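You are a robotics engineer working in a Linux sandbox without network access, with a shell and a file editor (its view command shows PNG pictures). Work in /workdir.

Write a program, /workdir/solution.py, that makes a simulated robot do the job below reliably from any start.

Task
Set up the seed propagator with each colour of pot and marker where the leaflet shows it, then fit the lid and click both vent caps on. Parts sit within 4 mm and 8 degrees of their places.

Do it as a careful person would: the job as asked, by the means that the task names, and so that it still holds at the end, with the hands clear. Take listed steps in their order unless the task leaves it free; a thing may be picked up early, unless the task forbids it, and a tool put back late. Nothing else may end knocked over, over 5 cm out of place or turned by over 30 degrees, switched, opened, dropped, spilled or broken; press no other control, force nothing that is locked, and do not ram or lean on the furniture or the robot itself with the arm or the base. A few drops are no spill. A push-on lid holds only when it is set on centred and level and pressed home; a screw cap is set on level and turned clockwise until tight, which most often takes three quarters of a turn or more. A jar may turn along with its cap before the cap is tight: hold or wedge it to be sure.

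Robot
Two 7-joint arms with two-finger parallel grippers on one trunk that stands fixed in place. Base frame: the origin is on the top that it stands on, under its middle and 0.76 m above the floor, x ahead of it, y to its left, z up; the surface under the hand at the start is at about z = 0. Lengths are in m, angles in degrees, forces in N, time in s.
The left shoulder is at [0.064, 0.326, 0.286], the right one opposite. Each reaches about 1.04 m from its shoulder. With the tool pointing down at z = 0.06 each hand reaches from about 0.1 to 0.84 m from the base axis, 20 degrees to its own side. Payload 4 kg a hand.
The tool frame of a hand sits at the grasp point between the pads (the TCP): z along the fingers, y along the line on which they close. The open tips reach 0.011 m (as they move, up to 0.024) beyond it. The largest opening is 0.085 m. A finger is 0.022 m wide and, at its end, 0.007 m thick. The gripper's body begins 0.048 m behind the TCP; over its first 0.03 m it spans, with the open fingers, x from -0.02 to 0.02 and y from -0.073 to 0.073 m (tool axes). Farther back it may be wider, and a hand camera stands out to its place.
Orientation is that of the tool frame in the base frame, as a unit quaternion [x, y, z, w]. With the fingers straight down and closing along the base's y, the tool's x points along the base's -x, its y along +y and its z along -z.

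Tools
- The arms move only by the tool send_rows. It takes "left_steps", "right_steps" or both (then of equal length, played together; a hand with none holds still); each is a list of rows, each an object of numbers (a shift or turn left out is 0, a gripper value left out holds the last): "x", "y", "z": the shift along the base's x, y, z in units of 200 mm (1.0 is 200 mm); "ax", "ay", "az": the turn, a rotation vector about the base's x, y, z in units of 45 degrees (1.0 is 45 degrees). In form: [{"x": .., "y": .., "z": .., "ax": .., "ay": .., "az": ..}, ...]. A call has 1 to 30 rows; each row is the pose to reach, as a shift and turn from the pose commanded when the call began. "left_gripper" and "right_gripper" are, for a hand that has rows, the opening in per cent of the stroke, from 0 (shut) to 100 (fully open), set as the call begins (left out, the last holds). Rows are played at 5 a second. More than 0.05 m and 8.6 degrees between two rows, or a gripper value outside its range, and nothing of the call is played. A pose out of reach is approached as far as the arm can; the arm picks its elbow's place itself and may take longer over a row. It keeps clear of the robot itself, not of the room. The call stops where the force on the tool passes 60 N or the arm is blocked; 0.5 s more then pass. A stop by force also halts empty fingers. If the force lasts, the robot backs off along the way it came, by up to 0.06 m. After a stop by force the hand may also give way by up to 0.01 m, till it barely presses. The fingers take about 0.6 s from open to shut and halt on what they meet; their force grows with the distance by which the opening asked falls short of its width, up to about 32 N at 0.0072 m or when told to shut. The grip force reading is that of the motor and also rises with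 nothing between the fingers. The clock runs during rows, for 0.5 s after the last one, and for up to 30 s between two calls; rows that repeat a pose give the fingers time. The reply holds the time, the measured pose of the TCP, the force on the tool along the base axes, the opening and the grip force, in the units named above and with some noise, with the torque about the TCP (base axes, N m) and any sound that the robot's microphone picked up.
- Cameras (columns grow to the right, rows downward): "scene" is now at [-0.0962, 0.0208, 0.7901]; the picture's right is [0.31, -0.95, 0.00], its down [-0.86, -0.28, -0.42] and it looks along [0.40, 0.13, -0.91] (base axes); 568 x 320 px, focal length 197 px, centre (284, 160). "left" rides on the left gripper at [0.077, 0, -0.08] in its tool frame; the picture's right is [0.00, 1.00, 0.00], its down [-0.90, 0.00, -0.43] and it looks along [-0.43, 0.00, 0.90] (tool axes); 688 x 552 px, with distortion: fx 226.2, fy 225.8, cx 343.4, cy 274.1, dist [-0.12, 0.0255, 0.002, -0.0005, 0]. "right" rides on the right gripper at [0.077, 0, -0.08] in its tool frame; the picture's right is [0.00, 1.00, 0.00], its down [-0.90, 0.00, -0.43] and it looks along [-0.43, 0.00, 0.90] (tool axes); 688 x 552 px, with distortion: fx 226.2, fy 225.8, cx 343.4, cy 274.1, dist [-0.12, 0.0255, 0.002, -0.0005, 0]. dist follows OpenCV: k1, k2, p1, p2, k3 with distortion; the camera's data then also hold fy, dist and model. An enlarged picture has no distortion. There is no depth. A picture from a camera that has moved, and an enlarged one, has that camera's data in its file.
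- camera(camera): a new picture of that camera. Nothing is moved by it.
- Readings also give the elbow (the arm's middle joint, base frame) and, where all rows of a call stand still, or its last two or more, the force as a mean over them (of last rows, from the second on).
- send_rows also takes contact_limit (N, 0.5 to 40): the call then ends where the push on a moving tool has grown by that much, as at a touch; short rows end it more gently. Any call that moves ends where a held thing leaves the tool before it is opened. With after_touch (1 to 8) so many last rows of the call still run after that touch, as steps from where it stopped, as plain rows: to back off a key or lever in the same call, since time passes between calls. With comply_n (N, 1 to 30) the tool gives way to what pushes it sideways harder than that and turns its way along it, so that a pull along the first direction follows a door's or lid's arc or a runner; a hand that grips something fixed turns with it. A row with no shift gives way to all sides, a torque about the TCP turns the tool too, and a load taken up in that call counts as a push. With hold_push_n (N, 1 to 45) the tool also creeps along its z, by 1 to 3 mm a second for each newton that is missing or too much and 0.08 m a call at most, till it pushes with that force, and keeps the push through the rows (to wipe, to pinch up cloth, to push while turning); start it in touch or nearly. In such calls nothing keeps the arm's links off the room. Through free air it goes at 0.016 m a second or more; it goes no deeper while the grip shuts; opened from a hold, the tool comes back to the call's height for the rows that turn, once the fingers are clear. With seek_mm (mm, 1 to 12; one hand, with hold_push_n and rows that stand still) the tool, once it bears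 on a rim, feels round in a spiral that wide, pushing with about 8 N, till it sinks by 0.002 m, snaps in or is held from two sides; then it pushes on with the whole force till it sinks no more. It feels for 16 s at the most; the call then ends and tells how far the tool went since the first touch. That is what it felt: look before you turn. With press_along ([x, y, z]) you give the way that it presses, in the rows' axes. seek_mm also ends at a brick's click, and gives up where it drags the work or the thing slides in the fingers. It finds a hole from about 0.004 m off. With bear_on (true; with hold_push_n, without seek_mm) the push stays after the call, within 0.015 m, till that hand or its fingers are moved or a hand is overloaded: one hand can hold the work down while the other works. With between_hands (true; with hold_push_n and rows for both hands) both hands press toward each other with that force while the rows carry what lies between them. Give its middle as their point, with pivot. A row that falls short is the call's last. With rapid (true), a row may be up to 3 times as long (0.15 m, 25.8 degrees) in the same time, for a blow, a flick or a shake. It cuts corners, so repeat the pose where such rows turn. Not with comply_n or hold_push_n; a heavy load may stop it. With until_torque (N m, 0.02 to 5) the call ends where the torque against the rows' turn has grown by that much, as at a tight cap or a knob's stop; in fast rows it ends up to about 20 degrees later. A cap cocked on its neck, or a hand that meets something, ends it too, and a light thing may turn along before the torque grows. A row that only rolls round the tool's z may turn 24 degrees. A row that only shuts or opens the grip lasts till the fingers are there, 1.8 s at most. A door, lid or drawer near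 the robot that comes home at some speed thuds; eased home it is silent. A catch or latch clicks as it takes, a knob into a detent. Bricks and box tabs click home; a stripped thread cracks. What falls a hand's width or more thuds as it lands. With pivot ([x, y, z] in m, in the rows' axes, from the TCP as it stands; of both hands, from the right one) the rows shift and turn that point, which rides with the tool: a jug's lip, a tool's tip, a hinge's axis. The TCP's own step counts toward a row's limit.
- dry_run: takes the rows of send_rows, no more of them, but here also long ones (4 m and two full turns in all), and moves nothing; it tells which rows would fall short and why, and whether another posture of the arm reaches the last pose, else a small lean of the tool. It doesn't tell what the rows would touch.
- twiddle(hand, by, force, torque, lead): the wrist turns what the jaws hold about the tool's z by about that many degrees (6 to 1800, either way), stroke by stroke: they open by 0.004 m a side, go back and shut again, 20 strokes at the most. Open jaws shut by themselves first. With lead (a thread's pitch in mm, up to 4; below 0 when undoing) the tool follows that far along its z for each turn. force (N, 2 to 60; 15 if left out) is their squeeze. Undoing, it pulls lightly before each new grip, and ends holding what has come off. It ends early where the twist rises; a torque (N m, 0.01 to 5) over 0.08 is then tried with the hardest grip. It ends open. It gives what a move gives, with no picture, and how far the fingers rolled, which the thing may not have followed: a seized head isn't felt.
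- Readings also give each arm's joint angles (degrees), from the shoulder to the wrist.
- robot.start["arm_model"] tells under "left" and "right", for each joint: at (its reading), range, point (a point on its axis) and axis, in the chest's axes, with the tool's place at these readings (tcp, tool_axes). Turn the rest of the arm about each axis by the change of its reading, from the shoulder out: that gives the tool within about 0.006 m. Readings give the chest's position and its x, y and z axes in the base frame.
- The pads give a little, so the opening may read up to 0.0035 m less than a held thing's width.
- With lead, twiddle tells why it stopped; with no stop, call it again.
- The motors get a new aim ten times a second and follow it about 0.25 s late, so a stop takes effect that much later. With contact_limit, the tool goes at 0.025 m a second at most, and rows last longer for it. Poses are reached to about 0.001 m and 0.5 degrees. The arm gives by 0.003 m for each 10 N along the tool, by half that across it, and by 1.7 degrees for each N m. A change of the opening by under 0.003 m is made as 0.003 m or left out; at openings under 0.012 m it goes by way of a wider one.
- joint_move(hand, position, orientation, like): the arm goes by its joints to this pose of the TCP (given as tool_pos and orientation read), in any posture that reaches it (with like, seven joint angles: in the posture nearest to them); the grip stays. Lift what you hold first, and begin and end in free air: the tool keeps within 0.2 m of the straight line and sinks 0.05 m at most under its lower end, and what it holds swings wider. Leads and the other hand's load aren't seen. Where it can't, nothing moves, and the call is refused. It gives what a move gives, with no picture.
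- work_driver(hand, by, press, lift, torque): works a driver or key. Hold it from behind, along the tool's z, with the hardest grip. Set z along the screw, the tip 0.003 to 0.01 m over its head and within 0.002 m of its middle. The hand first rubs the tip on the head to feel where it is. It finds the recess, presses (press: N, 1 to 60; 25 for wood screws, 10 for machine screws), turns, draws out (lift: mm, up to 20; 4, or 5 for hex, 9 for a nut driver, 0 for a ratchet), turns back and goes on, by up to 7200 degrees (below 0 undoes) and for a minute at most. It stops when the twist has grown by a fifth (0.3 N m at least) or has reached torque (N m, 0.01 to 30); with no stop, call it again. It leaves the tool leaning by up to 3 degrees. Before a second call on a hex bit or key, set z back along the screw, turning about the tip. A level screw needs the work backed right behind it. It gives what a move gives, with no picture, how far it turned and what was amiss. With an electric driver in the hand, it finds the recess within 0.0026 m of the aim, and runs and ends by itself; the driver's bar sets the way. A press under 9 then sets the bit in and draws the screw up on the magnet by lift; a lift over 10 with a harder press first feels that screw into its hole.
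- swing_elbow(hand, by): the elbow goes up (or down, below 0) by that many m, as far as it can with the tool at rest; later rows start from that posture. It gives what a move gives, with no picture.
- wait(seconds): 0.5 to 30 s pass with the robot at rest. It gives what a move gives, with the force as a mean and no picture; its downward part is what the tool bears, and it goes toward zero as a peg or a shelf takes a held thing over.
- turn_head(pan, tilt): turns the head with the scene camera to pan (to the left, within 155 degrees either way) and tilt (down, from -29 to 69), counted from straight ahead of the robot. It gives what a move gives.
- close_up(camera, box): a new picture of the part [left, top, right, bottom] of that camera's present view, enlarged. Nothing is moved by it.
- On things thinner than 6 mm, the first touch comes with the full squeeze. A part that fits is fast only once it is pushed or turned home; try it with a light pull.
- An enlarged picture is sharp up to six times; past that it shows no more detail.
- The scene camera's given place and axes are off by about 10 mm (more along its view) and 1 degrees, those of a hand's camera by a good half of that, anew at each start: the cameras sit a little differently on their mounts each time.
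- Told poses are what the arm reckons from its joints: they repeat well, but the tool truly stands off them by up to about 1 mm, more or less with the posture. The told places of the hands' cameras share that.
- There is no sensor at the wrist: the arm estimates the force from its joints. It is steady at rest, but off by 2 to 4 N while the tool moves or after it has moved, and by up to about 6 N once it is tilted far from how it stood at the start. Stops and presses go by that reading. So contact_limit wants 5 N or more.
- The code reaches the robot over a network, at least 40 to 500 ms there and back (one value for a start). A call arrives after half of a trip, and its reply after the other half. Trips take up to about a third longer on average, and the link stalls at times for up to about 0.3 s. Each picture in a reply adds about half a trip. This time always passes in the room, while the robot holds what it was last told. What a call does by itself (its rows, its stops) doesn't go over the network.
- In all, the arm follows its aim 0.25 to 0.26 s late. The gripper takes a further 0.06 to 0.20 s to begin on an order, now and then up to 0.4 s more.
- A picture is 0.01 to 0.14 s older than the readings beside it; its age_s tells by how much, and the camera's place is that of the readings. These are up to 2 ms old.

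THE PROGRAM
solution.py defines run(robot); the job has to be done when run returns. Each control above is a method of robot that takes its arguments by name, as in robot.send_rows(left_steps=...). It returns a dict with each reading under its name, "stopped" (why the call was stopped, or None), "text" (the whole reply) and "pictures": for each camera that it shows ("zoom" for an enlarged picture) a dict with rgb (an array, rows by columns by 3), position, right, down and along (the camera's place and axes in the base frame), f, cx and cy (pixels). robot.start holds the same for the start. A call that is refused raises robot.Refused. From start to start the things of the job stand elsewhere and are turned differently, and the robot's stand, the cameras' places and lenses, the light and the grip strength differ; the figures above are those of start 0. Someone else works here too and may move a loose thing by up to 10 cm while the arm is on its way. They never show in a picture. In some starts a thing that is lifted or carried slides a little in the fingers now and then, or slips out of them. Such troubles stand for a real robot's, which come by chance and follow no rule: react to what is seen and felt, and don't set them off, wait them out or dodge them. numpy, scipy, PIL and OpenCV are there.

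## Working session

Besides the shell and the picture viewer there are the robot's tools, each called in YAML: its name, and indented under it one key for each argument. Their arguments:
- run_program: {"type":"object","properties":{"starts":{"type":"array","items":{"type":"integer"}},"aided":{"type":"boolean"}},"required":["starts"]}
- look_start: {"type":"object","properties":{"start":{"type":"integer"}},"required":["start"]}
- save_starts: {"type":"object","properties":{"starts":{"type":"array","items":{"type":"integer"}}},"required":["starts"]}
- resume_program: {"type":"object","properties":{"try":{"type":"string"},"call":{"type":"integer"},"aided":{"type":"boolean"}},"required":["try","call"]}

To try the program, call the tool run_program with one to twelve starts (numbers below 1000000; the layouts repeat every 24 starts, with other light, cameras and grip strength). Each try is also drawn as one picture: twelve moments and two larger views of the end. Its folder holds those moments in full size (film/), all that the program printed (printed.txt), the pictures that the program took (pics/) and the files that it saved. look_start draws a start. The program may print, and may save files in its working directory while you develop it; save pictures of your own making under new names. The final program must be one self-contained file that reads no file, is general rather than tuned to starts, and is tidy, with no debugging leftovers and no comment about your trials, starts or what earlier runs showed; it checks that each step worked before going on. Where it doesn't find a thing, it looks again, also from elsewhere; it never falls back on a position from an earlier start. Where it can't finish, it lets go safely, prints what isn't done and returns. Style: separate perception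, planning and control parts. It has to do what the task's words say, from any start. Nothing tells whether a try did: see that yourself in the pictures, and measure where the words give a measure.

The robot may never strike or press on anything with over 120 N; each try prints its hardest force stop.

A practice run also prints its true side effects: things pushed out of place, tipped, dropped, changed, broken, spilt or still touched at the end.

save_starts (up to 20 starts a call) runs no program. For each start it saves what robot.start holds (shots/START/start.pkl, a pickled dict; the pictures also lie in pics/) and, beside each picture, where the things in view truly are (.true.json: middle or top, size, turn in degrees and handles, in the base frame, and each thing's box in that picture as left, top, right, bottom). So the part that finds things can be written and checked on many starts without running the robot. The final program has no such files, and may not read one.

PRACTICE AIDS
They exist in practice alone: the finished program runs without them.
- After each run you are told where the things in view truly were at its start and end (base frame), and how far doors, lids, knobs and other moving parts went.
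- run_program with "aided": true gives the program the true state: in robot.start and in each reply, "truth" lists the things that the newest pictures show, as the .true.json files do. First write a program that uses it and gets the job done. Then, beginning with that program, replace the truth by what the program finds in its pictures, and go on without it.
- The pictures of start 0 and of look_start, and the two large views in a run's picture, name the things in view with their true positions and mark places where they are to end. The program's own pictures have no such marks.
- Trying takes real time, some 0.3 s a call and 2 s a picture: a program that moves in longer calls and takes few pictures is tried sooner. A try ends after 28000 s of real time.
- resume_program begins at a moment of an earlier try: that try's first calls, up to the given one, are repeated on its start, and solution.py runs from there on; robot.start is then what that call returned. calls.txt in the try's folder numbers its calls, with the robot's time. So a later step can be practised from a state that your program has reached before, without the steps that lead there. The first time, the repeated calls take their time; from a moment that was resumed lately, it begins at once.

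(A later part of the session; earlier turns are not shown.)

```bash
cd /workdir; ls; ls runs | tail -30; wc -l src/*.py; cat dev/story.sh; cat dev/x6.py; cat dev/trace.py
```

```text
dev
pics
runs
shots
solution.py
src
start0
015_start137
015_start140
016_start151
016_start152
016_start153
016_start155
016_start158
016_start160
016_start162
016_start163
016_start164
016_start165
016_start166
016_start167
017_start166
018_start166
019_start166
020_start166
021_start168
021_start169
021_start170
021_start171
021_start172
021_start173
021_start174
021_start175
021_start176
021_start178
021_start180
021_start181
   232 src/a_geometry.py
   106 src/b_shapes.py
   284 src/c_things.py
   238 src/d_vision.py
   137 src/e_search.py
   258 src/f_eyes.py
   462 src/g_planning.py
   107 src/h_control.py
   448 src/i_job.py
  2272 total
#!/bin/bash
# story.sh run [lines]: troubles, drops and placings, repeats folded
echo "== $1"; grep "\*\*\|DROP\|DRAG\|HANDOVER\|REFUSED\|DEVIATED\|STOP\|TRUTH${3:+\|PLACED}" /workdir/runs/$1/log.txt | sed 's/ [0-9]*r\]/]/; s/; the commanded pose.*//; s/Trying again: //' | cut -c1-140 | awk '{k=$0; sub(/^\[[^]]*\]/,"",k); if(k==p){c++} else {if(c)print "      x" c+1; print; c=0}; p=k}' | head -${2:-30}


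# ---- dev: fault injection, lets parts fall on their way to test the recovery
LIMIT = 2400
_D = dict(rng=None, left=None)
@_wrap(Job, 'line_up')
def _(o, s, arm, seat):
    if _D['rng'] is None:
        _D['rng'] = np.random.default_rng(int(abs(s.machine.robot.start['left_tool_pos'][0]) * 1e4 + s.machine.robot.start['pictures']['left']['rgb'].sum()))
        r, b = _D['rng'], s.bench
        _D['left'] = {t.name for t in [*r.choice(list(b.pots.values()), 2, False), *r.choice(list(b.markers.values()), 2, False), r.choice(b.caps)]} | ({'lid'} if r.random() < .5 else set())
    thing = arm.load
    if thing.name in _D['left'] and seat.host is not None:
        plan = s.planner.delivery(arm, seat)
        if plan:
            _D['left'].discard(thing.name)
            for other in s.arms:
                if other is not arm: s.park(other)
            route = [arm.joints] + s.planner.route(arm, plan[1]); u = _D["rng"].uniform(0, len(route) - 1) * _D["rng"].choice([0, .6, 1]); i = int(u)
            arm.follow(route[1:i + 1] + [route[i] + (u - i) * (route[i + 1] - route[i])])
            say('  DROP', thing.name, thing.middle / MM, f'{u:.2f}')
            w = arm.hold.width; arm.grip(w + 10 * MM); arm.grip(w - 12 * MM)
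    return o(s, arm, seat)


# ---- dev tracing
import pickle as _pk, time as _t, copy as _copy
np.set_printoptions(precision=1, suppress=True, linewidth=200)
def yaw_of(T): return np.arctan2(T[1, 0], T[0, 0])
def tw(T): return to_twist(T) / np.repeat([MM, DEG], 3)
TRUTH = {}; _S = dict(clock=0, calls=0, t0=_t.time(), job=None, n=0)
MK = dict(kale='blue', pea='red', lettuce='yellow', leek='white')
_print = print
LIMIT = 1500
class _Late(Exception): pass
_run = run
def run(robot):
    try: _run(robot)
    except _Late: print('TIME LIMIT')
def say(*a):
    with open('log.txt', 'a') as f: _print(f"[{_S['calls']} {_S['clock']:.0f}s {_t.time() - _S['t0']:.0f}r]", *a, file=f)
def print(*a):
    say('**', *a)
    if not a[0].startswith('Trying'): _print(*a)
def _eat(reply):
    tr = reply.get('truth')
    if tr:
        tr = tr['things'] if isinstance(tr, dict) else tr
        caps = [t for t in tr if t['name'] == 'vent cap']
        for t in tr:
            n = t['name']
            n = n.split()[0] + ' pot' if n.endswith('seed pot') else MK[n.split()[0]] + ' marker' if 'marker' in n else {'propagator base': 'base', 'propagator lid': 'lid', 'seed pot board': 'board 1', 'lid board': 'board 2'}.get(n, n)
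            if n != 'vent cap':
                job = _S['job']
                if n in TRUTH and job and np.linalg.norm(np.subtract(t['centre'], TRUTH[n]['centre'])) > .004 and not any(a.load and a.load.name == n for a in job.arms):
                    say('  TRUTH moved', n, TRUTH[n]['centre'], '->', t['centre'], t.get('tilt'))
                TRUTH[n] = t
        if caps: TRUTH['caps'] = caps if len(caps) > 1 else caps + sorted(TRUTH.get('caps', []), key=lambda t: -np.linalg.norm(np.subtract(t['centre'], caps[0]['centre'])))[:1]
def truth_of(th, frame=None):
    mid = move(th.frame if frame is None else frame, th.shape.middle)
    c = TRUTH.get('caps', []) if th.shape is CAP else [TRUTH[k] for k in ('board 1', 'board 2') if k in TRUTH] if th.shape is BOARD else [TRUTH[th.name]] if th.name in TRUTH else []
    return min(c, key=lambda t: np.linalg.norm(mid - t['centre']), default=None)
def err(th, frame=None):
    frame = th.frame if frame is None else frame
    if frame is None: return ''
    t = truth_of(th, frame)
    mid = move(frame, th.shape.middle)
    if not t: return f"at {mid / MM} tilt {tilt_of(frame) / DEG:.1f} yaw {yaw_of(frame) / DEG:.1f}"
    return f"err {(mid - t['centre']) / MM} tilt {tilt_of(frame) / DEG:.1f}/{t.get('tilt')}" + ('' if th.shape.round else f" yaw {yaw_of(frame) / DEG:.1f}/{t.get('yaw')}")
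def _wrap(cls, name):
    def deco(f):
        orig = getattr(cls, name)
        setattr(cls, name, lambda self, *a, **k: f(orig, self, *a, **k))
    return deco
@_wrap(Job, '__init__')
def _(o, s, robot): o(s, robot); _S['job'] = s; _eat(robot.start)
@_wrap(Machine, '__init__')
def _(o, s, robot):
    class R:
        start, Refused = robot.start, robot.Refused
        def __getattr__(r, name):
            def f(**k):
                try: reply = getattr(robot, name)(**k)
                except robot.Refused:
                    _S['calls'] += 1; job = _S['job']
                    if name == 'joint_move':
                        a = [a for a in job.arms if a.side == k['hand']][0]; bs = job.planner.obstacles(a, now=True); r = clearances(a.chain, np.linspace(a.joints, np.radians(k['like']), 12), bs, [a.opening], ample=.1)
                        say('  REFUSED', a.side, np.degrees(a.joints), np.array(k['like']), np.array(k['position']) / MM, [(n, round(x[-1] / MM), round(x.min() / MM)) for n, x in zip([b.name for b in bs] + ['self'], r) if x.min() < .06 and ('arm' in n or 'hand' in n or n in ('self', 'mast'))])
                    raise
                if name == 'joint_move' and not reply.get('stopped'):
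                    a = [a for a in _S['job'].arms if a.side == k['hand']][0]; got = reply[k['hand'] + '_joint angles']
                    pts = a.chain.forward(np.radians([got, k['like']]))[1]
                    if np.linalg.norm(pts[0, 3] - pts[1, 3]) > .04 or np.abs(np.subtract(got, k['like']))[4:].max() > 15: say('  DEVIATED', np.array(k['like']), np.array(got))
                _S['calls'] += 1; _S['clock'] = reply.get('clock', _S['clock']); _S['reply'] = reply; _eat(reply)
                if _S['clock'] > LIMIT: raise _Late()
                if reply.get('stopped') and 'as much as was asked' not in reply['stopped']: say('  STOP', name, reply['stopped'][:160])
                if reply.get('heard'): say('  HEARD', reply['heard'])
                return reply
            return f
    o(s, R())
@_wrap(Eyes, 'picture')
def _(o, s, arm, data):
    p = o(s, arm, data); p.number = _S['calls']
    d = {k: v for k, v in data.items() if k != 'rgb'}; d['png'] = cv2.imencode('.png', np.ascontiguousarray(data['rgb'][:, :, :3]))[1]
    _pk.dump(dict(data=d, side=arm.side, mount=s.mounts[arm], arms={a.side: (a.frame, a.joints, a.opening, a.load and a.load.name) for a in s.machine.arms},
                  things={t.name: (t.frame, t.lost) for t in s.bench.things}, holders=[h.frame for h in s.bench.holders], ends=s.bench.ends, truth=dict(TRUTH)), open(f"p{_S['calls']:04d}.pkl", 'wb'))
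    return p
_last = {}
@_wrap(Eyes, 'fit')
def _(o, s, thing, *a, **k):
    f = o(s, thing, *a, **k); _last['best'] = max(_last.get('best', 0), f.quality); _last['f'] = f; _last['n'] = _last.get('n', 0) + 1
    return f
@_wrap(Eyes, 'locate')
def _(o, s, thing, *a, **k):
    r = o(s, thing, *a, **k); say('  locate', thing.name, r, f"q{_last['f'].quality:.2f} t{_last['f'].tint:.2f} n{_last['f'].count}", err(thing, _last['f'].frame)); return r
@_wrap(Eyes, 'spot')
def _(o, s, thing, *a):
    c = _S['calls']; r = o(s, thing, *a)
    if not thing.lost or c != _S['calls']: say('  spot', thing.name, 'MISS' if thing.lost else err(thing), 'zooms', _S['calls'] - c)
    return r
@_wrap(Eyes, 'held')
def _(o, s, arm, pics):
    _last.clear(); local = arm.load.local
    try: r = o(s, arm, pics)
    except Trouble: say('  held FAILED', _last.get('best'), err(arm.load)); raise
    say('  held', f"q{_last['best']:.2f} t{_last['f'].tint:.2f} n{_last['f'].count} fits {_last['n']}", 'change', tw(inverse(local) @ r), err(arm.load, arm.frame @ r)); return r
@_wrap(Eyes, 'calibrate')
def _(o, s, arm, pics): r = o(s, arm, pics); say('calibrate', arm.side, r, tw(s.mounts[arm]), err(s.bench.base)); return r
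@_wrap(Eyes, 'read_leaflet')
def _(o, s, arm): r = o(s, arm); say('leaflet', r, 'ends', s.bench.ends); return r
@_wrap(Job, 'scan')
def _(o, s, point, way, things, **k): say('scan', point / MM, way, [t.name for t in things if t.lost][:4]); return o(s, point, way, things, **k)
@_wrap(Job, 'take')
def _(o, s, thing, seat): say('take', thing.name, 'to', seat.host and seat.host.name, seat.frame[:3, 3] / MM); return o(s, thing, seat)
@_wrap(Arm, 'seize')
def _(o, s, thing, hold):
    try: return o(s, thing, hold)
    finally: say('  seize', s.side, f"lean {hold.lean / DEG:.0f} tool tilt {180 - tilt_of(s.frame) / DEG:.0f} open {s.opening / MM:.1f} N {_S['reply'][s.side + '_finger_force']}")
@_wrap(Job, 'lower')
def _(o, s, arm, seat): _S['seat'] = seat; say('  near', tw(inverse(seat.frame) @ arm.load.frame)); return o(s, arm, seat)
@_wrap(Arm, 'push')
def _(o, s, force, **k):
    o(s, force, **k); say('  push', force, k or '', tw(inverse(_S['seat'].frame) @ s.load.frame) if s.load else s.frame[:3, 3] / MM, _S['reply'][s.side + '_ft_force'])
@_wrap(Job, 'put')
def _(o, s, arm, seat):
    t = arm.load; o(s, arm, seat); m = misfit(t.shape, t.frame, seat.frame); say('PLACED', t.name, f"{m[0] / MM:.1f} mm {m[1] / DEG:.1f} deg")
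@_wrap(Job, 'inspect')
def _(o, s, things):
    r = o(s, things); say('INSPECT', r, [(round(m[0] / MM, 1), round(m[1] / DEG, 1)) for m in (np.array(misfit(t.shape, t.frame, s.seats[t].frame)).tolist() for t in things)]); return r
@_wrap(Planner, 'handover')
def _(o, s, giver, goal):
    r = o(s, giver, goal); say('HANDOVER', giver.load.name, 'from', giver.side, r and f"to w{r[1].hold.width / MM:.0f} l{r[1].hold.lean / DEG:.0f} cost {r[1].cost:.0f}"); return r
@_wrap(Planner, 'drag')
def _(o, s, thing):
    r = o(s, thing); say('DRAG', thing.name, thing.middle / MM, f'tilt {tilt_of(thing.frame) / DEG:.0f}', r and (r.arm.side, r.stroke[:2] / MM, round(180 - tilt_of(r.tool) / DEG), round(r.cost))); return r
@_wrap(Planner, 'grasp')
def _(o, s, *a, **k):
    r = o(s, *a, **k); say('  grasp', r and f"{r.arm.side} w{r.hold.width / MM:.0f} gap {(r.opening - r.hold.width) / 2 / MM:.1f} cost {r.cost:.0f}"); return r
```

```bash
cd /workdir; cat src/h_control.py src/i_job.py
```

```text
# ======================================================================================
# Control
# ======================================================================================

class Machine:
    """The robot's controls; each reply updates what is known of both arms, and the sounds heard so far."""

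    def __init__(self, robot):
        self.robot, self.heard = robot, []
        chest = pose(np.transpose(robot.start["chest axes"]), robot.start["chest position"])
        self.arms = [Arm(self, side, Chain(robot.start["arm_model"][side], chest)) for side in ("left", "right")]
        for arm in self.arms:
            arm.note(robot.start)

    def call(self, control, **arguments):
        try:
            reply = getattr(self.robot, control)(**arguments)
        except self.robot.Refused as refusal:
            raise Trouble(f"{control} was refused: {refusal}") from refusal
        self.heard.append(str(reply.get("heard")))
        for arm in self.arms:
            arm.note(reply)
        for arm in self.arms:
            arm.mind_load()
        return reply


class Arm:
    """One arm: its readings (frame is the tool's pose), the thing that it holds, and its plain moves."""

    def __init__(self, machine, side, chain):
        self.machine, self.side, self.chain = machine, side, chain
        self.frame = self.joints = self.opening = self.load = self.hold = None

    @property
    def other(self):
        return next(arm for arm in self.machine.arms if arm is not self)

    def note(self, reply):
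        if f"{self.side}_tool_pos" in reply:
            self.frame = pose(Rotation.from_quat(reply[f"{self.side}_orientation"]).as_matrix(), reply[f"{self.side}_tool_pos"])
            self.joints = np.radians(reply[f"{self.side}_joint angles"])
            self.opening = np.clip(reply[f"{self.side}_grip_width"], 0, WIDEST)

    def mind_load(self):
        if self.load is not None and self.opening < self.hold.narrowest:
            thing, self.load = self.load, None
            thing.ride_on(None)
            thing.lost = thing.fallen = True
            raise Trouble(f"the {thing.name} has slipped from the fingers")

    def bodies(self, joints=None):
        """The column, the links and the hand, now or in a given posture; the camera's case comes last."""
        tools, points, _ = self.chain.forward((self.joints if joints is None else joints)[None])
        tool = self.frame if joints is None else tools[0]
        corners = [self.chain.shoulder * (1, 1, 0), *points[0, [1, 3, 5]], move(tool, -0.22 * Z)]
        links = [rod(f"{self.side} arm", a, b, 0.052) for a, b in zip(corners, corners[1:])]
        return links + [Body(f"{self.side} hand", tool, solids)
                        for solids in (pads(self.opening) + knuckles(self.opening) + HOUSING, [CAMERA_CASE])]

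    def _send(self, twists, **options):
        scale = np.repeat([0.2, 45 * DEG], 3)
        rows = [dict(zip(("x", "y", "z", "ax", "ay", "az"), (twist / scale).tolist())) for twist in twists]
        return self.machine.call("send_rows", **{f"{self.side}_steps": rows}, **options)

    def slide(self, target, step=0.025, **options):
        """Goes straight to a pose, so far with each row. Returns why it stopped short, or None."""
        twist = np.r_[target[:3, 3] - self.frame[:3, 3], to_twist(target @ inverse(self.frame))[3:]]
        count = int(np.clip(max(np.linalg.norm(twist[:3]) / step, np.linalg.norm(twist[3:]) / (5 * DEG)) + 1, 1, 29))
        return self._send([twist * min(row / count, 1) for row in range(1, count + 2)], **options)["stopped"]

    def grip(self, opening):
        self._send([np.zeros(6)] * 2, **{f"{self.side}_gripper": float(np.clip(100 * opening / WIDEST, 0, 100))})

    def seize(self, thing, hold):
        """Shuts the fingers on a thing and makes sure that they stand as wide as it is."""
        self.grip(hold.width - 12 * MM)
        if not hold.narrowest < self.opening < hold.width + 3 * MM:
            raise Trouble(f"the fingers do not close on the {thing.name}")
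        self.load, self.hold, self.other.load = thing, hold, None
        thing.ride_on(self)

    def release(self):
        if self.load is not None:
            self.load.ride_on(None)
        self.load = None
        self.grip(self.hold.width + 2 * PUT_GAP)

    def push(self, force, rows=8, **options):
        """Presses straight down with so many newtons."""
        self._send([np.zeros(6)] * rows, hold_push_n=force, press_along=[0, 0, -1], **options)

    def follow(self, route):
        """Goes through these postures, by legs short enough for the arm to take them as they were planned."""
        for posture in route:
            legs = int(np.max(np.abs(posture - self.joints) / (np.array([60, 40, 60, 40, 60, 60, 100]) * DEG))) + 1
            if np.abs(posture - self.joints).max() < 0.2 * DEG:
                continue
            for joints in np.linspace(self.joints, posture, legs + 1)[1:]:
                tool = self.chain.forward(joints[None])[0][0]
                reply = self.machine.call("joint_move", hand=self.side, position=tool[:3, 3].tolist(),
                                          orientation=Rotation.from_matrix(tool[:3, :3]).as_quat().tolist(),
                                          like=np.degrees(joints).tolist())
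                if reply["stopped"]:
                    raise Trouble(f"the {self.side} arm stopped on its way: {reply['stopped']}")


# ======================================================================================
# The job
# ======================================================================================

ATTEMPTS = 8            # at a step, before it is put off or given up
TOUCH = 8               # N, the push at which a hand on its way in has met something
DRAGGING = 6            # N, the push of the finger tips on a thing that they drag
SEATING = 10            # N, enough to seat a loose fit
GRIP_HOLDS = 22         # N, the hardest push under which a part stays put between the fingers
NEAR_PLACE = (6 * MM, 8 * DEG)  # as seen from the hand that has just let go
IN_PLACE = (3 * MM, 6 * DEG)    # as seen in the inspection


class Setback(Exception):
    """The lid is off again, so the work has to be gone through from its start."""


class Job:
    """The steps of the work. Each makes sure of its effect and raises Trouble if that is missing."""

    def __init__(self, robot):
        self.machine, self.bench = Machine(robot), Bench()
        self.arms = self.machine.arms
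        self.planner, self.eyes = Planner(self.bench, self.arms), Eyes(self.machine, self.bench)
        self.seats, self.stands = {}, {}

    # ----- Getting about

    def park(self, arm):
        home = self.planner.home(arm)
        if np.abs(home - arm.joints).max() > 2 * DEG:
            arm.follow(self.planner.route(arm, home))

    def go(self, arm, posture):
        if arm.other.load is None:
            self.park(arm.other)
        load = arm.load
        try:
            arm.follow(self.planner.route(arm, posture))
        except Trouble:
            if arm.load is load:
                self.planner.shunned[arm].append(posture)
            raise

    def look_at(self, points, distance, wishes, without=(), arms=None):
        """Brings an empty hand's camera to where it sees the points, and returns its arm."""
        arms = arms or [arm for arm in self.arms if arm.load is None]
        arm, posture = self.planner.view(arms, points, distance, wishes, without)
        self.go(arm, posture)
        return arm

    def insist(self, step, *arguments):
        """Repeats a step, each time from how things then stand, until it reports that it is done."""
        self.planner.doubt = 0
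        for _ in range(ATTEMPTS):
            try:
                if step(*arguments):
                    return
            except Trouble as trouble:
                print(f"Trying again: {trouble}.")
                self.planner.doubt += 1
        raise Trouble("a step failed again and again")

    # ----- Finding things

    def scan(self, point, way, things, thorough=False):
        """Looks for those of the things that are lost from one lookout, and returns the picture taken there."""
        arm = self.look_at([point], 0.36, way, things)
        picture = self.eyes.wide(arm)
        lost = [thing for thing in self.bench.things if thing in things and thing.lost]
        found = [self.eyes.spot(thing, arm, picture, thorough) for thing in lost]
        for index, thing in enumerate(lost):
            if thing.lost and any(found[index:]):
                self.eyes.spot(thing, arm, picture, thorough)
        return picture

    def hunt(self, things, skip=0):
        """Looks from one lookout after another, but for the first few, until none of the things is lost."""
        lost = [thing for thing in things if thing.lost]
        for arm in self.arms:
            if lost and arm.load is not None:
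                self.park(arm)
        lookouts = self.planner.lookouts([thing.middle for thing in lost if thing.frame is not None])
        for point, way in itertools.islice(lookouts, skip, None):
            if any(thing.lost for thing in lost):
                with contextlib.suppress(Trouble):
                    self.scan(point, way, lost, thorough=True)
        if any(thing.lost for thing in lost):
            raise Trouble("not found: " + ", ".join(thing.name for thing in lost if thing.lost))

    def calibrate(self, arm):
        base, pictures = self.bench.base, []
        self.hunt([base])
        for way in compass(4):
            self.look_at(base.corners[:8], 0.3, unit(0.6 * way - Z), [base], [arm])
            pictures.append(self.eyes.close(arm, base.corners, margin=0.035))
        base.lost = not self.eyes.calibrate(arm, pictures)
        return not base.lost

    def survey(self):
        """Finds the bench's ends and all that stands on it."""
        bench = self.bench
        pictures = [self.scan(point, way, bench.things) for point, way in itertools.islice(self.planner.lookouts(), 3)]
        left = bench_end(pictures[0], bench.bodies())
        bench.ends = (left - BENCH_LENGTH, left)
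        self.hunt([bench.leaflet, *bench.parts], skip=3)
        bench.holders = [Body("holder", marker.frame, [HOLDER]) for marker in bench.markers.values()]
        bench.unsafe_below = 0.075
        return True

    def read_leaflet(self):
        leaflet = self.bench.leaflet
        self.hunt([leaflet])
        for aside in (0, 0.5, -0.5):
            way = unit(leaflet.frame[:3, :3] @ (aside, 1, 0))
            pots, markers = self.eyes.read_leaflet(self.look_at(move(leaflet.frame, PANELS), 0.3, way, [leaflet]))
            if pots and markers:
                self.seats = self.bench.seats(pots, markers)
                return True
        leaflet.lost = True
        raise Trouble("the leaflet cannot be read")

    # ----- Moving one part

    def hover(self, thing, plan, opening):
        """Brings the hand above a thing, makes sure of where that is, and returns the plan's tool pose put right."""
        arm, planned = plan.arm, thing.frame
        self.go(arm, plan.posture)
        arm.grip(opening)
        if not (self.eyes.check(thing, arm) and within(thing.shape, thing.frame, planned, 5 * MM, 6 * DEG)):
            raise Trouble(f"the {thing.name} is not where it was")
        tool = motion(thing.shape, planned, thing.frame) @ plan.tool
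        arm.slide(backed(tool, BACK_OFF))
        return tool

    def drag(self, thing):
        """Draws a thing out of a tight place with the shut finger tips."""
        plan = self.planner.drag(thing)
        if plan is None:
            return
        arm, tool = plan.arm, self.hover(thing, plan, 0)
        arm.slide(raised(tool, -np.ptp(thing.corners[:, 2]) - 4 * MM), step=5 * MM, contact_limit=TOUCH)
        thing.frame, thing.lost = shift(*plan.stroke) @ thing.frame, True
        arm.slide(shift(*plan.stroke) @ arm.frame, step=8 * MM, hold_push_n=DRAGGING, press_along=[0, 0, -1])
        arm.slide(backed(arm.frame, BACK_OFF))

    def take(self, thing, seat):
        """Picks a thing up such that it can be put on the seat."""
        grasp = self.planner.grasp(thing, thing.frame, seat.frame)
        if grasp is None:
            thing.lost = True
            raise Trouble(f"there is no way to get hold of the {thing.name} for its place")
        arm, opening = grasp.arm, grasp.opening
        tool, planned = self.hover(thing, grasp, opening), thing.frame
        try:
            if arm.slide(tool, contact_limit=TOUCH):
                thing.lost = True
                raise Trouble(f"the fingers met something on the way to the {thing.name}")
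            if not (self.eyes.check(thing, arm, 4 * MM) and within(thing.shape, thing.frame, planned, 4 * MM, 6 * DEG)):
                raise Trouble(f"the {thing.name} has moved")
            if grasp.hold.grazing:
                arm.slide(raised(tool, -10 * MM), step=2.5 * MM, contact_limit=TOUCH)
                arm.slide(raised(arm.frame, (tip_reach(opening) - tip_reach(grasp.hold.width)) * tool[2, 2]))
            self.stands.setdefault(thing, Seat(None, thing.frame, 2 * HOLDER.half[2] * (thing.shape is MARKER)))
            arm.seize(thing, grasp.hold)
        except Trouble:
            arm.grip(opening)
            arm.slide(backed(arm.frame, BACK_OFF))
            raise
        arm.slide(raised(arm.frame, rise_to_carry(thing.shape, thing.frame)))

    def hand_over(self, giver, seat):
        """Passes the held thing to the other hand, which takes it such that it can be put on the seat."""
        thing = giver.load
        self.gauge(giver, None)
        plan = self.planner.handover(giver, seat.frame)
        if plan is None:
            raise Trouble(f"the {thing.name} cannot be put in its place as it is held")
        posture, grasp = plan
        taker, opening, planned = grasp.arm, grasp.opening, thing.local
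        self.go(giver, posture)
        self.go(taker, grasp.posture)
        taker.grip(opening)
        away = taker.frame
        try:
            for distances in ([BACK_OFF, 0.03], [0], [0]):
                thing.local = self.eyes.held(giver, [self.eyes.close(taker, thing.corners)])
                if not within(thing.shape, thing.local, planned, 6 * MM, 8 * DEG):
                    raise Trouble(f"the {thing.name} has moved in the fingers")
                if any(taker.slide(thing.frame @ grasp.tool @ shift(z=-far), contact_limit=TOUCH) for far in distances):
                    raise Trouble(f"the fingers met something on the way to the {thing.name}")
            taker.seize(thing, grasp.hold)
        except Trouble:
            taker.grip(opening)
            taker.slide(away)
            raise
        giver.release()
        giver.slide(giver.frame @ shift(z=-BACK_OFF))

    def gauge(self, arm, host):
        """Measures the held thing and its host. The lid hides the base from its own hand, so the other one looks."""
        thing = arm.load
        thing.local = self.eyes.held(arm, [self.eyes.close(arm, thing.corners)])
        if host is None:
            return
        if thing.shape is LID:
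            observer = self.look_at(move(host.frame, host.shape.surface), 0.36, unit(compass(8)[1::2] - 0.6 * Z), [host])
            self.eyes.locate(host, [self.eyes.anchored(observer, thing, host)])
            self.park(observer)
        else:
            self.eyes.check(host, arm)
        if host.lost:
            raise Trouble(f"the {host.name} is not where it was")

    def line_up(self, arm, seat):
        """Brings the held thing to just above its seat, and returns that seat as the thing is turned for it."""
        thing, clear = arm.load, max(seat.entry, BOARD_TOP) + 4 * MM
        for leeway in (1.5, 2.5, 3, 3):
            plan = self.planner.delivery(arm, seat)
            if plan is None:
                raise Trouble(f"the {thing.name} cannot be put there as it is held")
            turned, planned = plan[0], plan[0].frame @ inverse(thing.local)
            self.go(arm, plan[1])
            self.gauge(arm, seat.host)
            tool = turned.frame @ inverse(thing.local)
            change = to_twist(inverse(planned) @ tool)
            if np.linalg.norm(change[:3]) > 6 * MM or np.linalg.norm(change[3:]) > 5 * DEG:
                continue
            arm.slide(raised(tool, arm.frame[2, 3] - tool[2, 3]))
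            stopped = arm.slide(raised(tool, clear + MM), contact_limit=TOUCH)
            again = self.eyes.held(arm, [self.eyes.close(arm, thing.corners)])
            if not stopped and within(thing.shape, again, thing.local, leeway * MM, leeway * DEG):
                arm.slide(raised(tool, clear))
                return turned
            thing.local = again
            arm.slide(raised(arm.frame, rise_to_carry(thing.shape, thing.frame)))
        raise Trouble(f"the {thing.name} does not stay lined up with its place")

    def lower(self, arm, seat):
        """Sets the held thing down into its seat, feeling for the way in if it does not sink by itself."""
        thing, snaps = arm.load, arm.load.shape is CAP

        def still_out(share):
            return thing.frame[2, 3] - seat.frame[2, 3] > share * seat.entry > 0

        if not snaps:
            arm.slide(raised(seat.frame, -3 * MM) @ inverse(thing.local), step=3 * MM, contact_limit=TOUCH)
        arm.push(SEATING, rows=12 if snaps else 8)
        if still_out(0.75 if snaps else 0.3):
            arm.push(SEATING, seek_mm=4)
        if thing.shape in (CAP, LID) and seat.host is not None and not still_out(0.75):
            arm.push(GRIP_HOLDS)
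        if still_out(0.4) and not snaps:
            arm.slide(raised(arm.frame, rise_to_carry(thing.shape, thing.frame)))
            raise Trouble(f"the {thing.name} does not go down into its place")

    def press_home(self, arm, cap, clicked):
        """Presses on a cap that sits on its neck with the shut fingers, harder each time, until it clicks."""
        arm.grip(0)
        tools, _, postures = self.planner.pokes(arm, cap, [0])
        if len(tools) == 0:
            raise Trouble(f"the {cap.name} cannot be reached from above")
        self.go(arm, postures[0])
        arm.slide(raised(tools[0], -3 * MM), contact_limit=TOUCH)
        for force in (28, 36, 45):
            if not clicked():
                arm.push(force, rows=12)
        arm.slide(backed(arm.frame, BACK_OFF))

    def put(self, arm, seat):
        """Puts the held thing on a seat, lets go and looks whether it sits there."""
        thing = arm.load
        seat = self.line_up(arm, seat)
        self.machine.heard.clear()
        self.lower(arm, seat)
        arm.release()
        arm.slide(backed(arm.frame, BACK_OFF))
        thing.frame = raised(seat.frame, (thing.frame[2, 3] - seat.frame[2, 3]) * (thing.shape is CAP or seat.host is None))
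        if not self.eyes.check(thing, arm, 5 * MM):
            raise Trouble(f"the {thing.name} is not where it was put")
        if seat.host is None:
            return

        def clicked():
            return any("snap" in sound or "click" in sound for sound in self.machine.heard)

        if thing.shape is CAP and not clicked() and within(CAP, thing.frame, seat.frame, 9 * MM, 10 * DEG):
            self.press_home(arm, thing, clicked)
            thing.frame = seat.frame
            self.eyes.check(thing, arm, 5 * MM)
        if thing.lost or not within(thing.shape, thing.frame, seat.frame, *NEAR_PLACE) or (thing.shape is CAP and not clicked()):
            raise Trouble(f"the {thing.name} does not sit right")
        thing.ride_on(seat.host)

    def bring(self, thing, seat):
        if thing.carrier not in self.arms:
            self.take(thing, seat)
        for _ in range(2):
            if self.planner.delivery(thing.carrier, seat) is None:
                self.hand_over(thing.carrier, seat)
        self.put(thing.carrier, seat)

    def set_aside(self, thing):
        """Takes a round part to a free place, and any other back to where it stood."""
        self.hunt([thing])
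        place = self.planner.stopover(thing, self.seats[thing].frame) if thing.shape.round else self.stands[thing]
        if place is None:
            raise Trouble(f"there is no free place for the {thing.name}")
        if thing.carrier is not None or not within(thing.shape, thing.frame, place.frame, 0.03, 10 * DEG):
            self.bring(thing, place)
        return True

    def make_room(self, thing):
        """Has another look at a thing that the hands hardly get at, then clears its surroundings or draws it out."""
        thing.lost = True
        self.hunt([thing])
        effort = self.planner.effort(thing, thing.frame)
        blockers = self.planner.blockers(thing) if effort > CRAMPED else []
        for part in blockers:
            self.insist(self.set_aside, part)
            thing.lost = True
        if not blockers and effort > CRAMPED * (1 if self.planner.doubt % 2 else 3):
            self.drag(thing)
        self.hunt([thing])

    def install(self, thing):
        seat, lid = self.seats[thing], self.bench.lid
        for arm in self.arms:
            if arm.load is not thing:
                self.set_down(arm)
        if lid.fallen:
            raise Setback
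        self.hunt([seat.host, thing])
        if thing.carrier is None and self.planner.effort(thing, thing.frame) > CRAMPED:
            self.make_room(thing)
        if seat.host is lid and lid.carrier is None:
            raise Setback
        if thing.carrier is not seat.host:
            self.bring(thing, seat)
        return True

    def keep_in_reach(self, cap):
        """Moves a cap that the fitted lid would keep the hands from."""
        lid = self.bench.lid
        fitted = self.seats[lid].frame
        goal, later = fitted @ self.seats[cap].local, [lid.body(fitted)]
        self.hunt([cap])
        grasp = self.planner.grasp(cap, cap.frame, goal, later) if cap.carrier is None else None
        if cap.carrier is lid or (grasp is not None and grasp.cost < CRAMPED):
            return True
        place = self.planner.stopover(cap, goal, later)
        if place is None:
            raise Trouble(f"there is no free place for the {cap.name}")
        self.bring(cap, place)
        return False

    # ----- The whole

    def inspect(self, things):
        """Looks at fitted parts from one side after another, and counts those not seen to sit right as loose again."""
        base, doubtful = self.bench.base, list(things)
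        for way in unit(np.array([(1, 0.4, -1), (-1, -0.4, -1.4), (0.6, -0.8, -1.2), (-0.6, 0.8, -1.2)])):
            if doubtful:
                points = np.concatenate([thing.corners for thing in doubtful])
                arm = self.look_at(points[::8], 0.27, way, self.bench.things)
                if self.bench.lid in things or self.eyes.check(base, arm):
                    doubtful = [thing for thing in doubtful if not self.sits_right(thing, arm)]
        for thing in doubtful:
            print(f"The {thing.name} does not sit right.")
            thing.ride_on(None)
        return not doubtful

    def sits_right(self, thing, arm):
        goal = self.seats[thing].frame
        thing.frame = goal
        return self.eyes.check(thing, arm, 5 * MM) and within(thing.shape, thing.frame, goal, *IN_PLACE)

    def complete(self, things):
        """Fits these parts in their order, putting off any that will not go, and has a look at the result."""
        for _ in range(3):
            for thing in filter(things.__contains__, self.seats):
                try:
                    self.insist(self.install, thing)
                except Trouble:
                    print(f"Putting off the {thing.name}.")
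                    for arm in self.arms:
                        self.insist(self.set_down, arm)
            if all(thing.carrier is not None for thing in things) and self.inspect(things):
                return
        raise Trouble("not all parts could be fitted")

    def assemble(self):
        bench = self.bench
        if bench.lid.fallen:
            self.insist(self.set_aside, bench.lid)
            bench.lid.fallen = False
        self.complete(bench.contents)
        for cap in bench.caps:
            with contextlib.suppress(Trouble):
                self.insist(self.keep_in_reach, cap)
        self.insist(self.install, bench.lid)
        self.complete([bench.lid, *bench.caps])

    def work(self):
        for arm in self.arms:
            self.insist(self.calibrate, arm)
        self.insist(self.survey)
        self.insist(self.read_leaflet)
        for _ in range(ATTEMPTS):
            with contextlib.suppress(Setback):
                return self.assemble()

    def set_down(self, arm):
        """Lowers what a hand still holds until it touches, at a free place if there is one, and lets go."""
        thing = arm.load
        if thing is not None:
            with contextlib.suppress(Trouble):
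                posture = self.planner.drop_off(arm)
                if posture is not None:
                    self.go(arm, posture)
        if arm.load is not None:
            above = arm.frame
            arm.slide(raised(above, -2 * MM - thing.corners[:, 2].min()), contact_limit=TOUCH)
            arm.release()
            thing.lost = True
            arm.slide(above)
        return True

    def finish(self):
        """Empties the hands, takes them away and tells what is left to do."""
        for arm in self.arms:
            with contextlib.suppress(Trouble):
                self.insist(self.set_down, arm)
            with contextlib.suppress(Trouble):
                self.park(arm)
        left = [thing.name for thing in self.bench.parts if thing not in self.seats or thing.carrier is not self.seats[thing].host]
        print("Not done: " + ", ".join(left) + "." if left else "Done: pots, markers, lid and both vent caps are fitted.")


def run(robot):
    job = Job(robot)
    try:
        job.work()
    except Trouble as trouble:
        print(f"Stopped: {trouble}.")
    job.finish()
```

```bash
cd /workdir; cat src/a_geometry.py src/b_shapes.py
```

```text
"""Sets up a seed propagator as its leaflet shows: pots, markers, lid, vent caps.

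Parts of this file: geometry, models of the things, perception, planning, control, the job.
Lengths are in metres. Poses are 4 x 4 matrices in the robot's base frame.
"""
import contextlib
import itertools
from collections import namedtuple
from functools import cached_property, lru_cache

import cv2
import numpy as np
from scipy.optimize import least_squares
from scipy.spatial.transform import Rotation

# ======================================================================================
# Geometry
# ======================================================================================

MM = 0.001
DEG = np.pi / 180
X, Y, Z = np.eye(3)


class Trouble(Exception):
    """A step could not be done, or did not have its effect."""


def unit(v):
    v = np.asarray(v, float)
    return v / np.maximum(np.linalg.norm(v, axis=-1, keepdims=True), 1e-12)


def dots(a, b):
    return np.einsum("...i,...i->...", a, b)


def angle_between(a, b):
    return np.arccos(np.clip(dots(unit(a), unit(b)), -1, 1))


def compass(count):
    """So many level directions, evenly spread."""
    angles = np.linspace(0, 2 * np.pi, count, endpoint=False)
    return np.c_[np.cos(angles), np.sin(angles), 0 * angles]


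def pose(rot=None, pos=(0, 0, 0)):
    out = np.eye(4)
    if rot is not None:
        out[:3, :3] = rot
    out[:3, 3] = pos
    return out


def shift(x=0.0, y=0.0, z=0.0):
    return pose(None, (x, y, z))


def turn(axis, angle):
    return pose(Rotation.from_rotvec(np.multiply(axis, angle)).as_matrix())


def spins(count, share=1.0):
    """So many turns about z, evenly spread over that share of a full turn."""
    return [turn(Z, 2 * np.pi * share * index / count) for index in range(count)]


def inverse(frame):
    return pose(frame[:3, :3].T, -frame[:3, :3].T @ frame[:3, 3])


def move(frame, points):
    """Points carried by a pose, or by each of a stack of poses."""
    if frame.ndim == 3:
        return points @ frame[:, :3, :3].transpose(0, 2, 1) + frame[:, None, :3, 3]
    return np.asarray(points) @ frame[:3, :3].T + frame[:3, 3]


def from_twist(twist):
    """The pose made of a shift (first three numbers) and a rotation vector (last three)."""
    return pose(Rotation.from_rotvec(twist[3:]).as_matrix(), twist[:3])


def to_twist(frame):
    return np.r_[frame[:3, 3], Rotation.from_matrix(frame[:3, :3]).as_rotvec()]


def aligning(a, b):
    """The smallest turn that takes direction a to direction b."""
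    axis = np.cross(unit(a), unit(b))
    if np.linalg.norm(axis) < 1e-9:
        axis = np.cross(a, X if abs(unit(a)[0]) < 0.9 else Y)
    return turn(unit(axis), angle_between(a, b))


def turned_about(frame, rotation, point):
    return shift(*point) @ rotation @ shift(*-np.asarray(point)) @ frame


def raised(frames, rise):
    return shift(z=rise) @ frames


def backed(frames, distance):
    """Tool poses moved upward, but such that what is between the fingers stays midway between them."""
    across, moved = frames[..., :3, 1], np.array(frames)
    moved[..., :3, 3] += distance * unit(Z - across[..., 2:] * across)
    return moved


def tilt_of(frame):
    return angle_between(frame[..., :3, 2], Z)


def squared(frame, about):
    """The pose turned about a point until the axis that is nearest to upright is upright."""
    up = frame[:3, np.argmax(np.abs(frame[2, :3]))]
    return turned_about(frame, aligning(up * np.sign(up[2]), Z), move(frame, about))


def stiffness(shifts, turns):
    """The information matrix of a pose that is known to so many metres and radians."""
    return np.diag(1 / np.r_[np.broadcast_to(shifts, 3), np.broadcast_to(turns, 3)] ** 2)


def restrained(frame, about, shifts, turns):
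    """The same for a thing at this pose, with the shifts and turns counted along the axes of another pose."""
    rot, pos = (inverse(about) @ frame)[:3, :3], (inverse(about) @ frame)[:3, 3]
    carry = np.block([[rot, np.cross(pos, rot.T).T], [0 * rot, rot]])
    return carry.T @ stiffness(shifts, turns) @ carry


class Block:
    """A box with faces along the axes of the thing that it belongs to."""

    def __init__(self, low, high):
        self.middle = np.add(low, high) / 2
        self.half = np.abs(np.subtract(high, low)) / 2

    def distance(self, points):
        out = np.abs(points - self.middle) - self.half
        beyond = np.maximum(out, 0)
        return np.sqrt(dots(beyond, beyond)) + np.minimum(np.maximum(np.maximum(out[..., 0], out[..., 1]), out[..., 2]), 0)

    def cuts(self, starts, spans, shrink):
        """Which of the segments pass through the box, made smaller by shrink."""
        half = np.maximum(self.half - shrink, 1e-4)
        spans = np.where(np.abs(spans) < 1e-12, 1e-12, spans)
        a, b = (self.middle - half - starts) / spans, (self.middle + half - starts) / spans
        return np.maximum(np.minimum(a, b).max(axis=-1), 0) < np.minimum(np.maximum(a, b).min(axis=-1), 1)

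    def corners(self):
        return self.middle + self.half * np.array(list(itertools.product((-1, 1), repeat=3)))

    def surface(self, spacing):
        lines = [np.linspace(-1, 1, int(np.ceil(2 * half / spacing)) + 1) for half in self.half]
        grid = np.array(list(itertools.product(*lines)))
        return self.middle + self.half * grid[np.abs(grid).max(axis=1) == 1]


class Tube:
    """A cylinder along z, hollow if it has a bore."""

    def __init__(self, radius, low, high, bore=0.0, at=(0.0, 0.0)):
        self.middle = np.array([at[0], at[1], (low + high) / 2])
        self.radius, self.bore, self.half = radius, bore, (high - low) / 2

    def distance(self, points):
        rel = points - self.middle
        side, end = np.hypot(rel[..., 0], rel[..., 1]) - self.radius, np.abs(rel[..., 2]) - self.half
        return np.hypot(np.maximum(side, 0), np.maximum(end, 0)) + np.minimum(np.maximum(side, end), 0)

    def cuts(self, starts, spans, shrink):
        """Which of the segments pass through the wall, made smaller by shrink."""
        rel, half = starts - self.middle, max(self.half - shrink, 1e-4)
        rise = np.where(np.abs(spans[:, 2]) < 1e-12, 1e-12, spans[:, 2])
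        a, b = (-half - rel[:, 2]) / rise, (half - rel[:, 2]) / rise
        square = np.maximum(dots(spans[:, :2], spans[:, :2]), 1e-12)
        nearest = -dots(rel[:, :2], spans[:, :2]) / square
        miss = dots(rel[:, :2], rel[:, :2]) - nearest ** 2 * square
        chord = np.sqrt(np.maximum((self.radius - shrink) ** 2 - miss, 0) / square)
        enter = np.maximum(np.maximum(np.minimum(a, b), nearest - chord), 0)
        leave = np.minimum(np.minimum(np.maximum(a, b), nearest + chord), 1)
        widest = miss + square * np.maximum((enter - nearest) ** 2, (leave - nearest) ** 2)
        return (enter < leave) & ((self.bore == 0) | (widest > (self.bore + shrink) ** 2))

    def corners(self):
        ring = self.radius * compass(20)
        return self.middle + np.r_[ring - self.half * Z, ring + self.half * Z]

    def surface(self, spacing):
        ring = self.radius * compass(max(8, int(2 * np.pi * self.radius / spacing)))
        heights = np.linspace(-self.half, self.half, int(np.ceil(2 * self.half / spacing)) + 1)
        return self.middle + np.concatenate([ring + height * Z for height in heights])


class Body:
    """Solids at a pose: something that hides things or is in the way."""

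    def __init__(self, name, frame, solids):
        self.name, self.frame, self.solids = name, frame, solids
        corners = np.concatenate([solid.corners() for solid in solids])
        self.bounds = Block(corners.min(axis=0), corners.max(axis=0))

    def distance(self, points, exact_within=0.05):
        local = move(inverse(self.frame), points)
        found = self.bounds.distance(local)
        near = found < exact_within
        if near.any():
            found[near] = np.min([solid.distance(local[near]) for solid in self.solids], axis=0)
        return found

    def cuts(self, starts, ends, shrink=0.0):
        back = inverse(self.frame)
        starts, ends = np.broadcast_arrays(move(back, starts), move(back, ends))
        found = self.bounds.cuts(starts, ends - starts, min(shrink, 0))
        if found.any():
            starts, ends = starts[found], ends[found]
            found[found] = np.any([solid.cuts(starts, ends - starts, shrink) for solid in self.solids], axis=0)
        return found


def distance_to_line(points, start, end):
    along = np.clip(dots(points - start, end - start) / dots(end - start, end - start), 0, 1)
    return np.linalg.norm(points - start - along[..., None] * (end - start), axis=-1)


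def rod(name, start, end, radius):
    """A round body from one point to another, and its radius beyond both."""
    length = np.linalg.norm(np.subtract(end, start))
    return Body(name, shift(*start) @ aligning(Z, np.subtract(end, start)), [Tube(radius, -radius, length + radius)])


# ======================================================================================
# Models of the things
# ======================================================================================

DARK = 0.3      # brightness of soil and print, as a share of the plastic's
STEP = 2 * MM   # spacing of the points along an edge
BOARD_TOP = 10 * MM


def edge(points, along, first, second, convex=True, bare=False):
    """Points on an edge between two faces, each (normal, way into the face, width, tone).

    A bare edge stands against another colour even where its own thing lies behind it.
    """
    count = len(points)
    fields = dict(point=points, along=np.broadcast_to(along, (count, 3)),
                  convex=np.full(count, convex), bare=np.full(count, bare))
    for index, key in enumerate(("normal", "inward", "width", "tone")):
        size = (count, 3) if index < 2 else (count,)
        fields[key] = np.stack([np.broadcast_to(face[index], size) for face in (first, second)], axis=1)
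    return fields


def sweep(profile, stations, tones=None, bare=()):
    """The edges made by a profile of (outward, up) points that runs with the solid on its left."""
    profile = np.asarray(profile, float)
    runs = np.diff(profile, axis=0)
    tones = tones or [1.0] * len(runs)
    edges = []
    for index in range(1, len(runs)):
        origins, outward = stations(profile[index, 0])
        faces = []
        for side, sign in ((index - 1, -1), (index, 1)):
            out, up = unit(runs[side])
            faces.append((up * outward - out * Z, sign * (out * outward + up * Z), np.hypot(*runs[side]), tones[side]))
        convex = runs[index - 1, 0] * runs[index, 1] > runs[index - 1, 1] * runs[index, 0]
        edges.append(edge(origins + profile[index, 1] * Z, np.cross(Z, outward), *faces, convex, index in bare))
    return edges


def circle(at=(0.0, 0.0), step=STEP):
    def stations(radius):
        outward = compass(max(12, int(2 * np.pi * radius / step)))
        return radius * outward + (at[0], at[1], 0), outward
    return stations


def rectangle(half_x, half_y, at=(0.0, 0.0), step=3 * STEP, corner=7 * MM):
    def stations(offset):
        origins, outward = [], []
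        for way, far, wide in ((X, half_x, half_y), (-X, half_x, half_y), (Y, half_y, half_x), (-Y, half_y, half_x)):
            spots = np.linspace(corner - wide, wide - corner, max(2, int(2 * wide / step)))
            origins.append((far + offset) * way + spots[:, None] * np.cross(Z, way) + (at[0], at[1], 0))
            outward.append(np.tile(way, (len(spots), 1)))
        return np.concatenate(origins), np.concatenate(outward)
    return stations


def plate(outline, half, count, corner=2 * MM):
    """The edges, of so many points each, of a plate that is 2 * half thick along y.

    Its outline runs anticlockwise in x and z.
    """
    corners = np.array([(x, 0, z) for x, z in outline])
    runs = np.roll(corners, -1, axis=0) - corners
    lengths, ways = np.linalg.norm(runs, axis=1), unit(runs)
    normals = np.cross(Y, ways)
    edges = []
    for index, start in enumerate(corners):
        spots = np.linspace(corner, lengths[index] - corner, count)[:, None]
        for side in (Y, -Y):
            edges.append(edge(start + spots * ways[index] + half * side, ways[index],
                              (side, -normals[index], 0.01, 1.0), (normals[index], -side, 2 * half, 1.0)))
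        spots = np.linspace(-half / 2, half / 2, 4)[:, None]
        edges.append(edge(start + spots * Y, Y, (normals[index - 1], -ways[index - 1], lengths[index - 1], 1.0),
                          (normals[index], ways[index], lengths[index], 1.0), ways[index] @ normals[index - 1] < 0))
    return edges


class Shape:
    """What a kind of thing looks like, how much room it takes and how it can be held.

    solids are its coloured parts and hull is all of it. cones are round walls as (radius, z, radius, z),
    soil is a dark face as (radius, z). rests are the ways it is likely to be turned when it is found, slants those
    in which it leans on something, stands those in which it can be set down on a level top, and turns those about
    its z that leave it looking the same. floor is the middle of the range of heights at which it may rest, and
    its true edges lie within the tolerance of the model's.
    """

    def __init__(self, edges, solids, rests, hull=None, cones=(), soil=None, turns=1, holds=(), slants=(),
                 stands=(np.eye(4),), floor=BOARD_TOP / 2, tolerance=0.45 * MM):
        self.edges = {key: np.concatenate([part[key] for part in edges]) for key in edges[0]}
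        self.solids, self.hull, self.cones, self.soil, self.holds = solids, hull or solids, cones, soil, holds
        self.turns, self.round, self.floor, self.tolerance = spins(turns), turns > 2, floor, tolerance
        self.corners = np.concatenate([solid.corners() for solid in self.hull])
        self.middle = (self.corners.min(axis=0) + self.corners.max(axis=0)) / 2
        self.reach = np.linalg.norm(self.corners - self.middle, axis=1).max()
        self.surface = np.concatenate([solid.surface(self.reach / 4) for solid in self.hull])
        self.rests, self.slants, self.stands = ([self.resting(way) for way in ways] for ways in (rests, slants, stands))

    def resting(self, rotation):
        """The pose so turned, with the middle above the origin and the lowest point at z = 0."""
        middle = move(rotation, self.middle)
        return shift(-middle[0], -middle[1], -move(rotation, self.corners)[:, 2].min()) @ rotation
```

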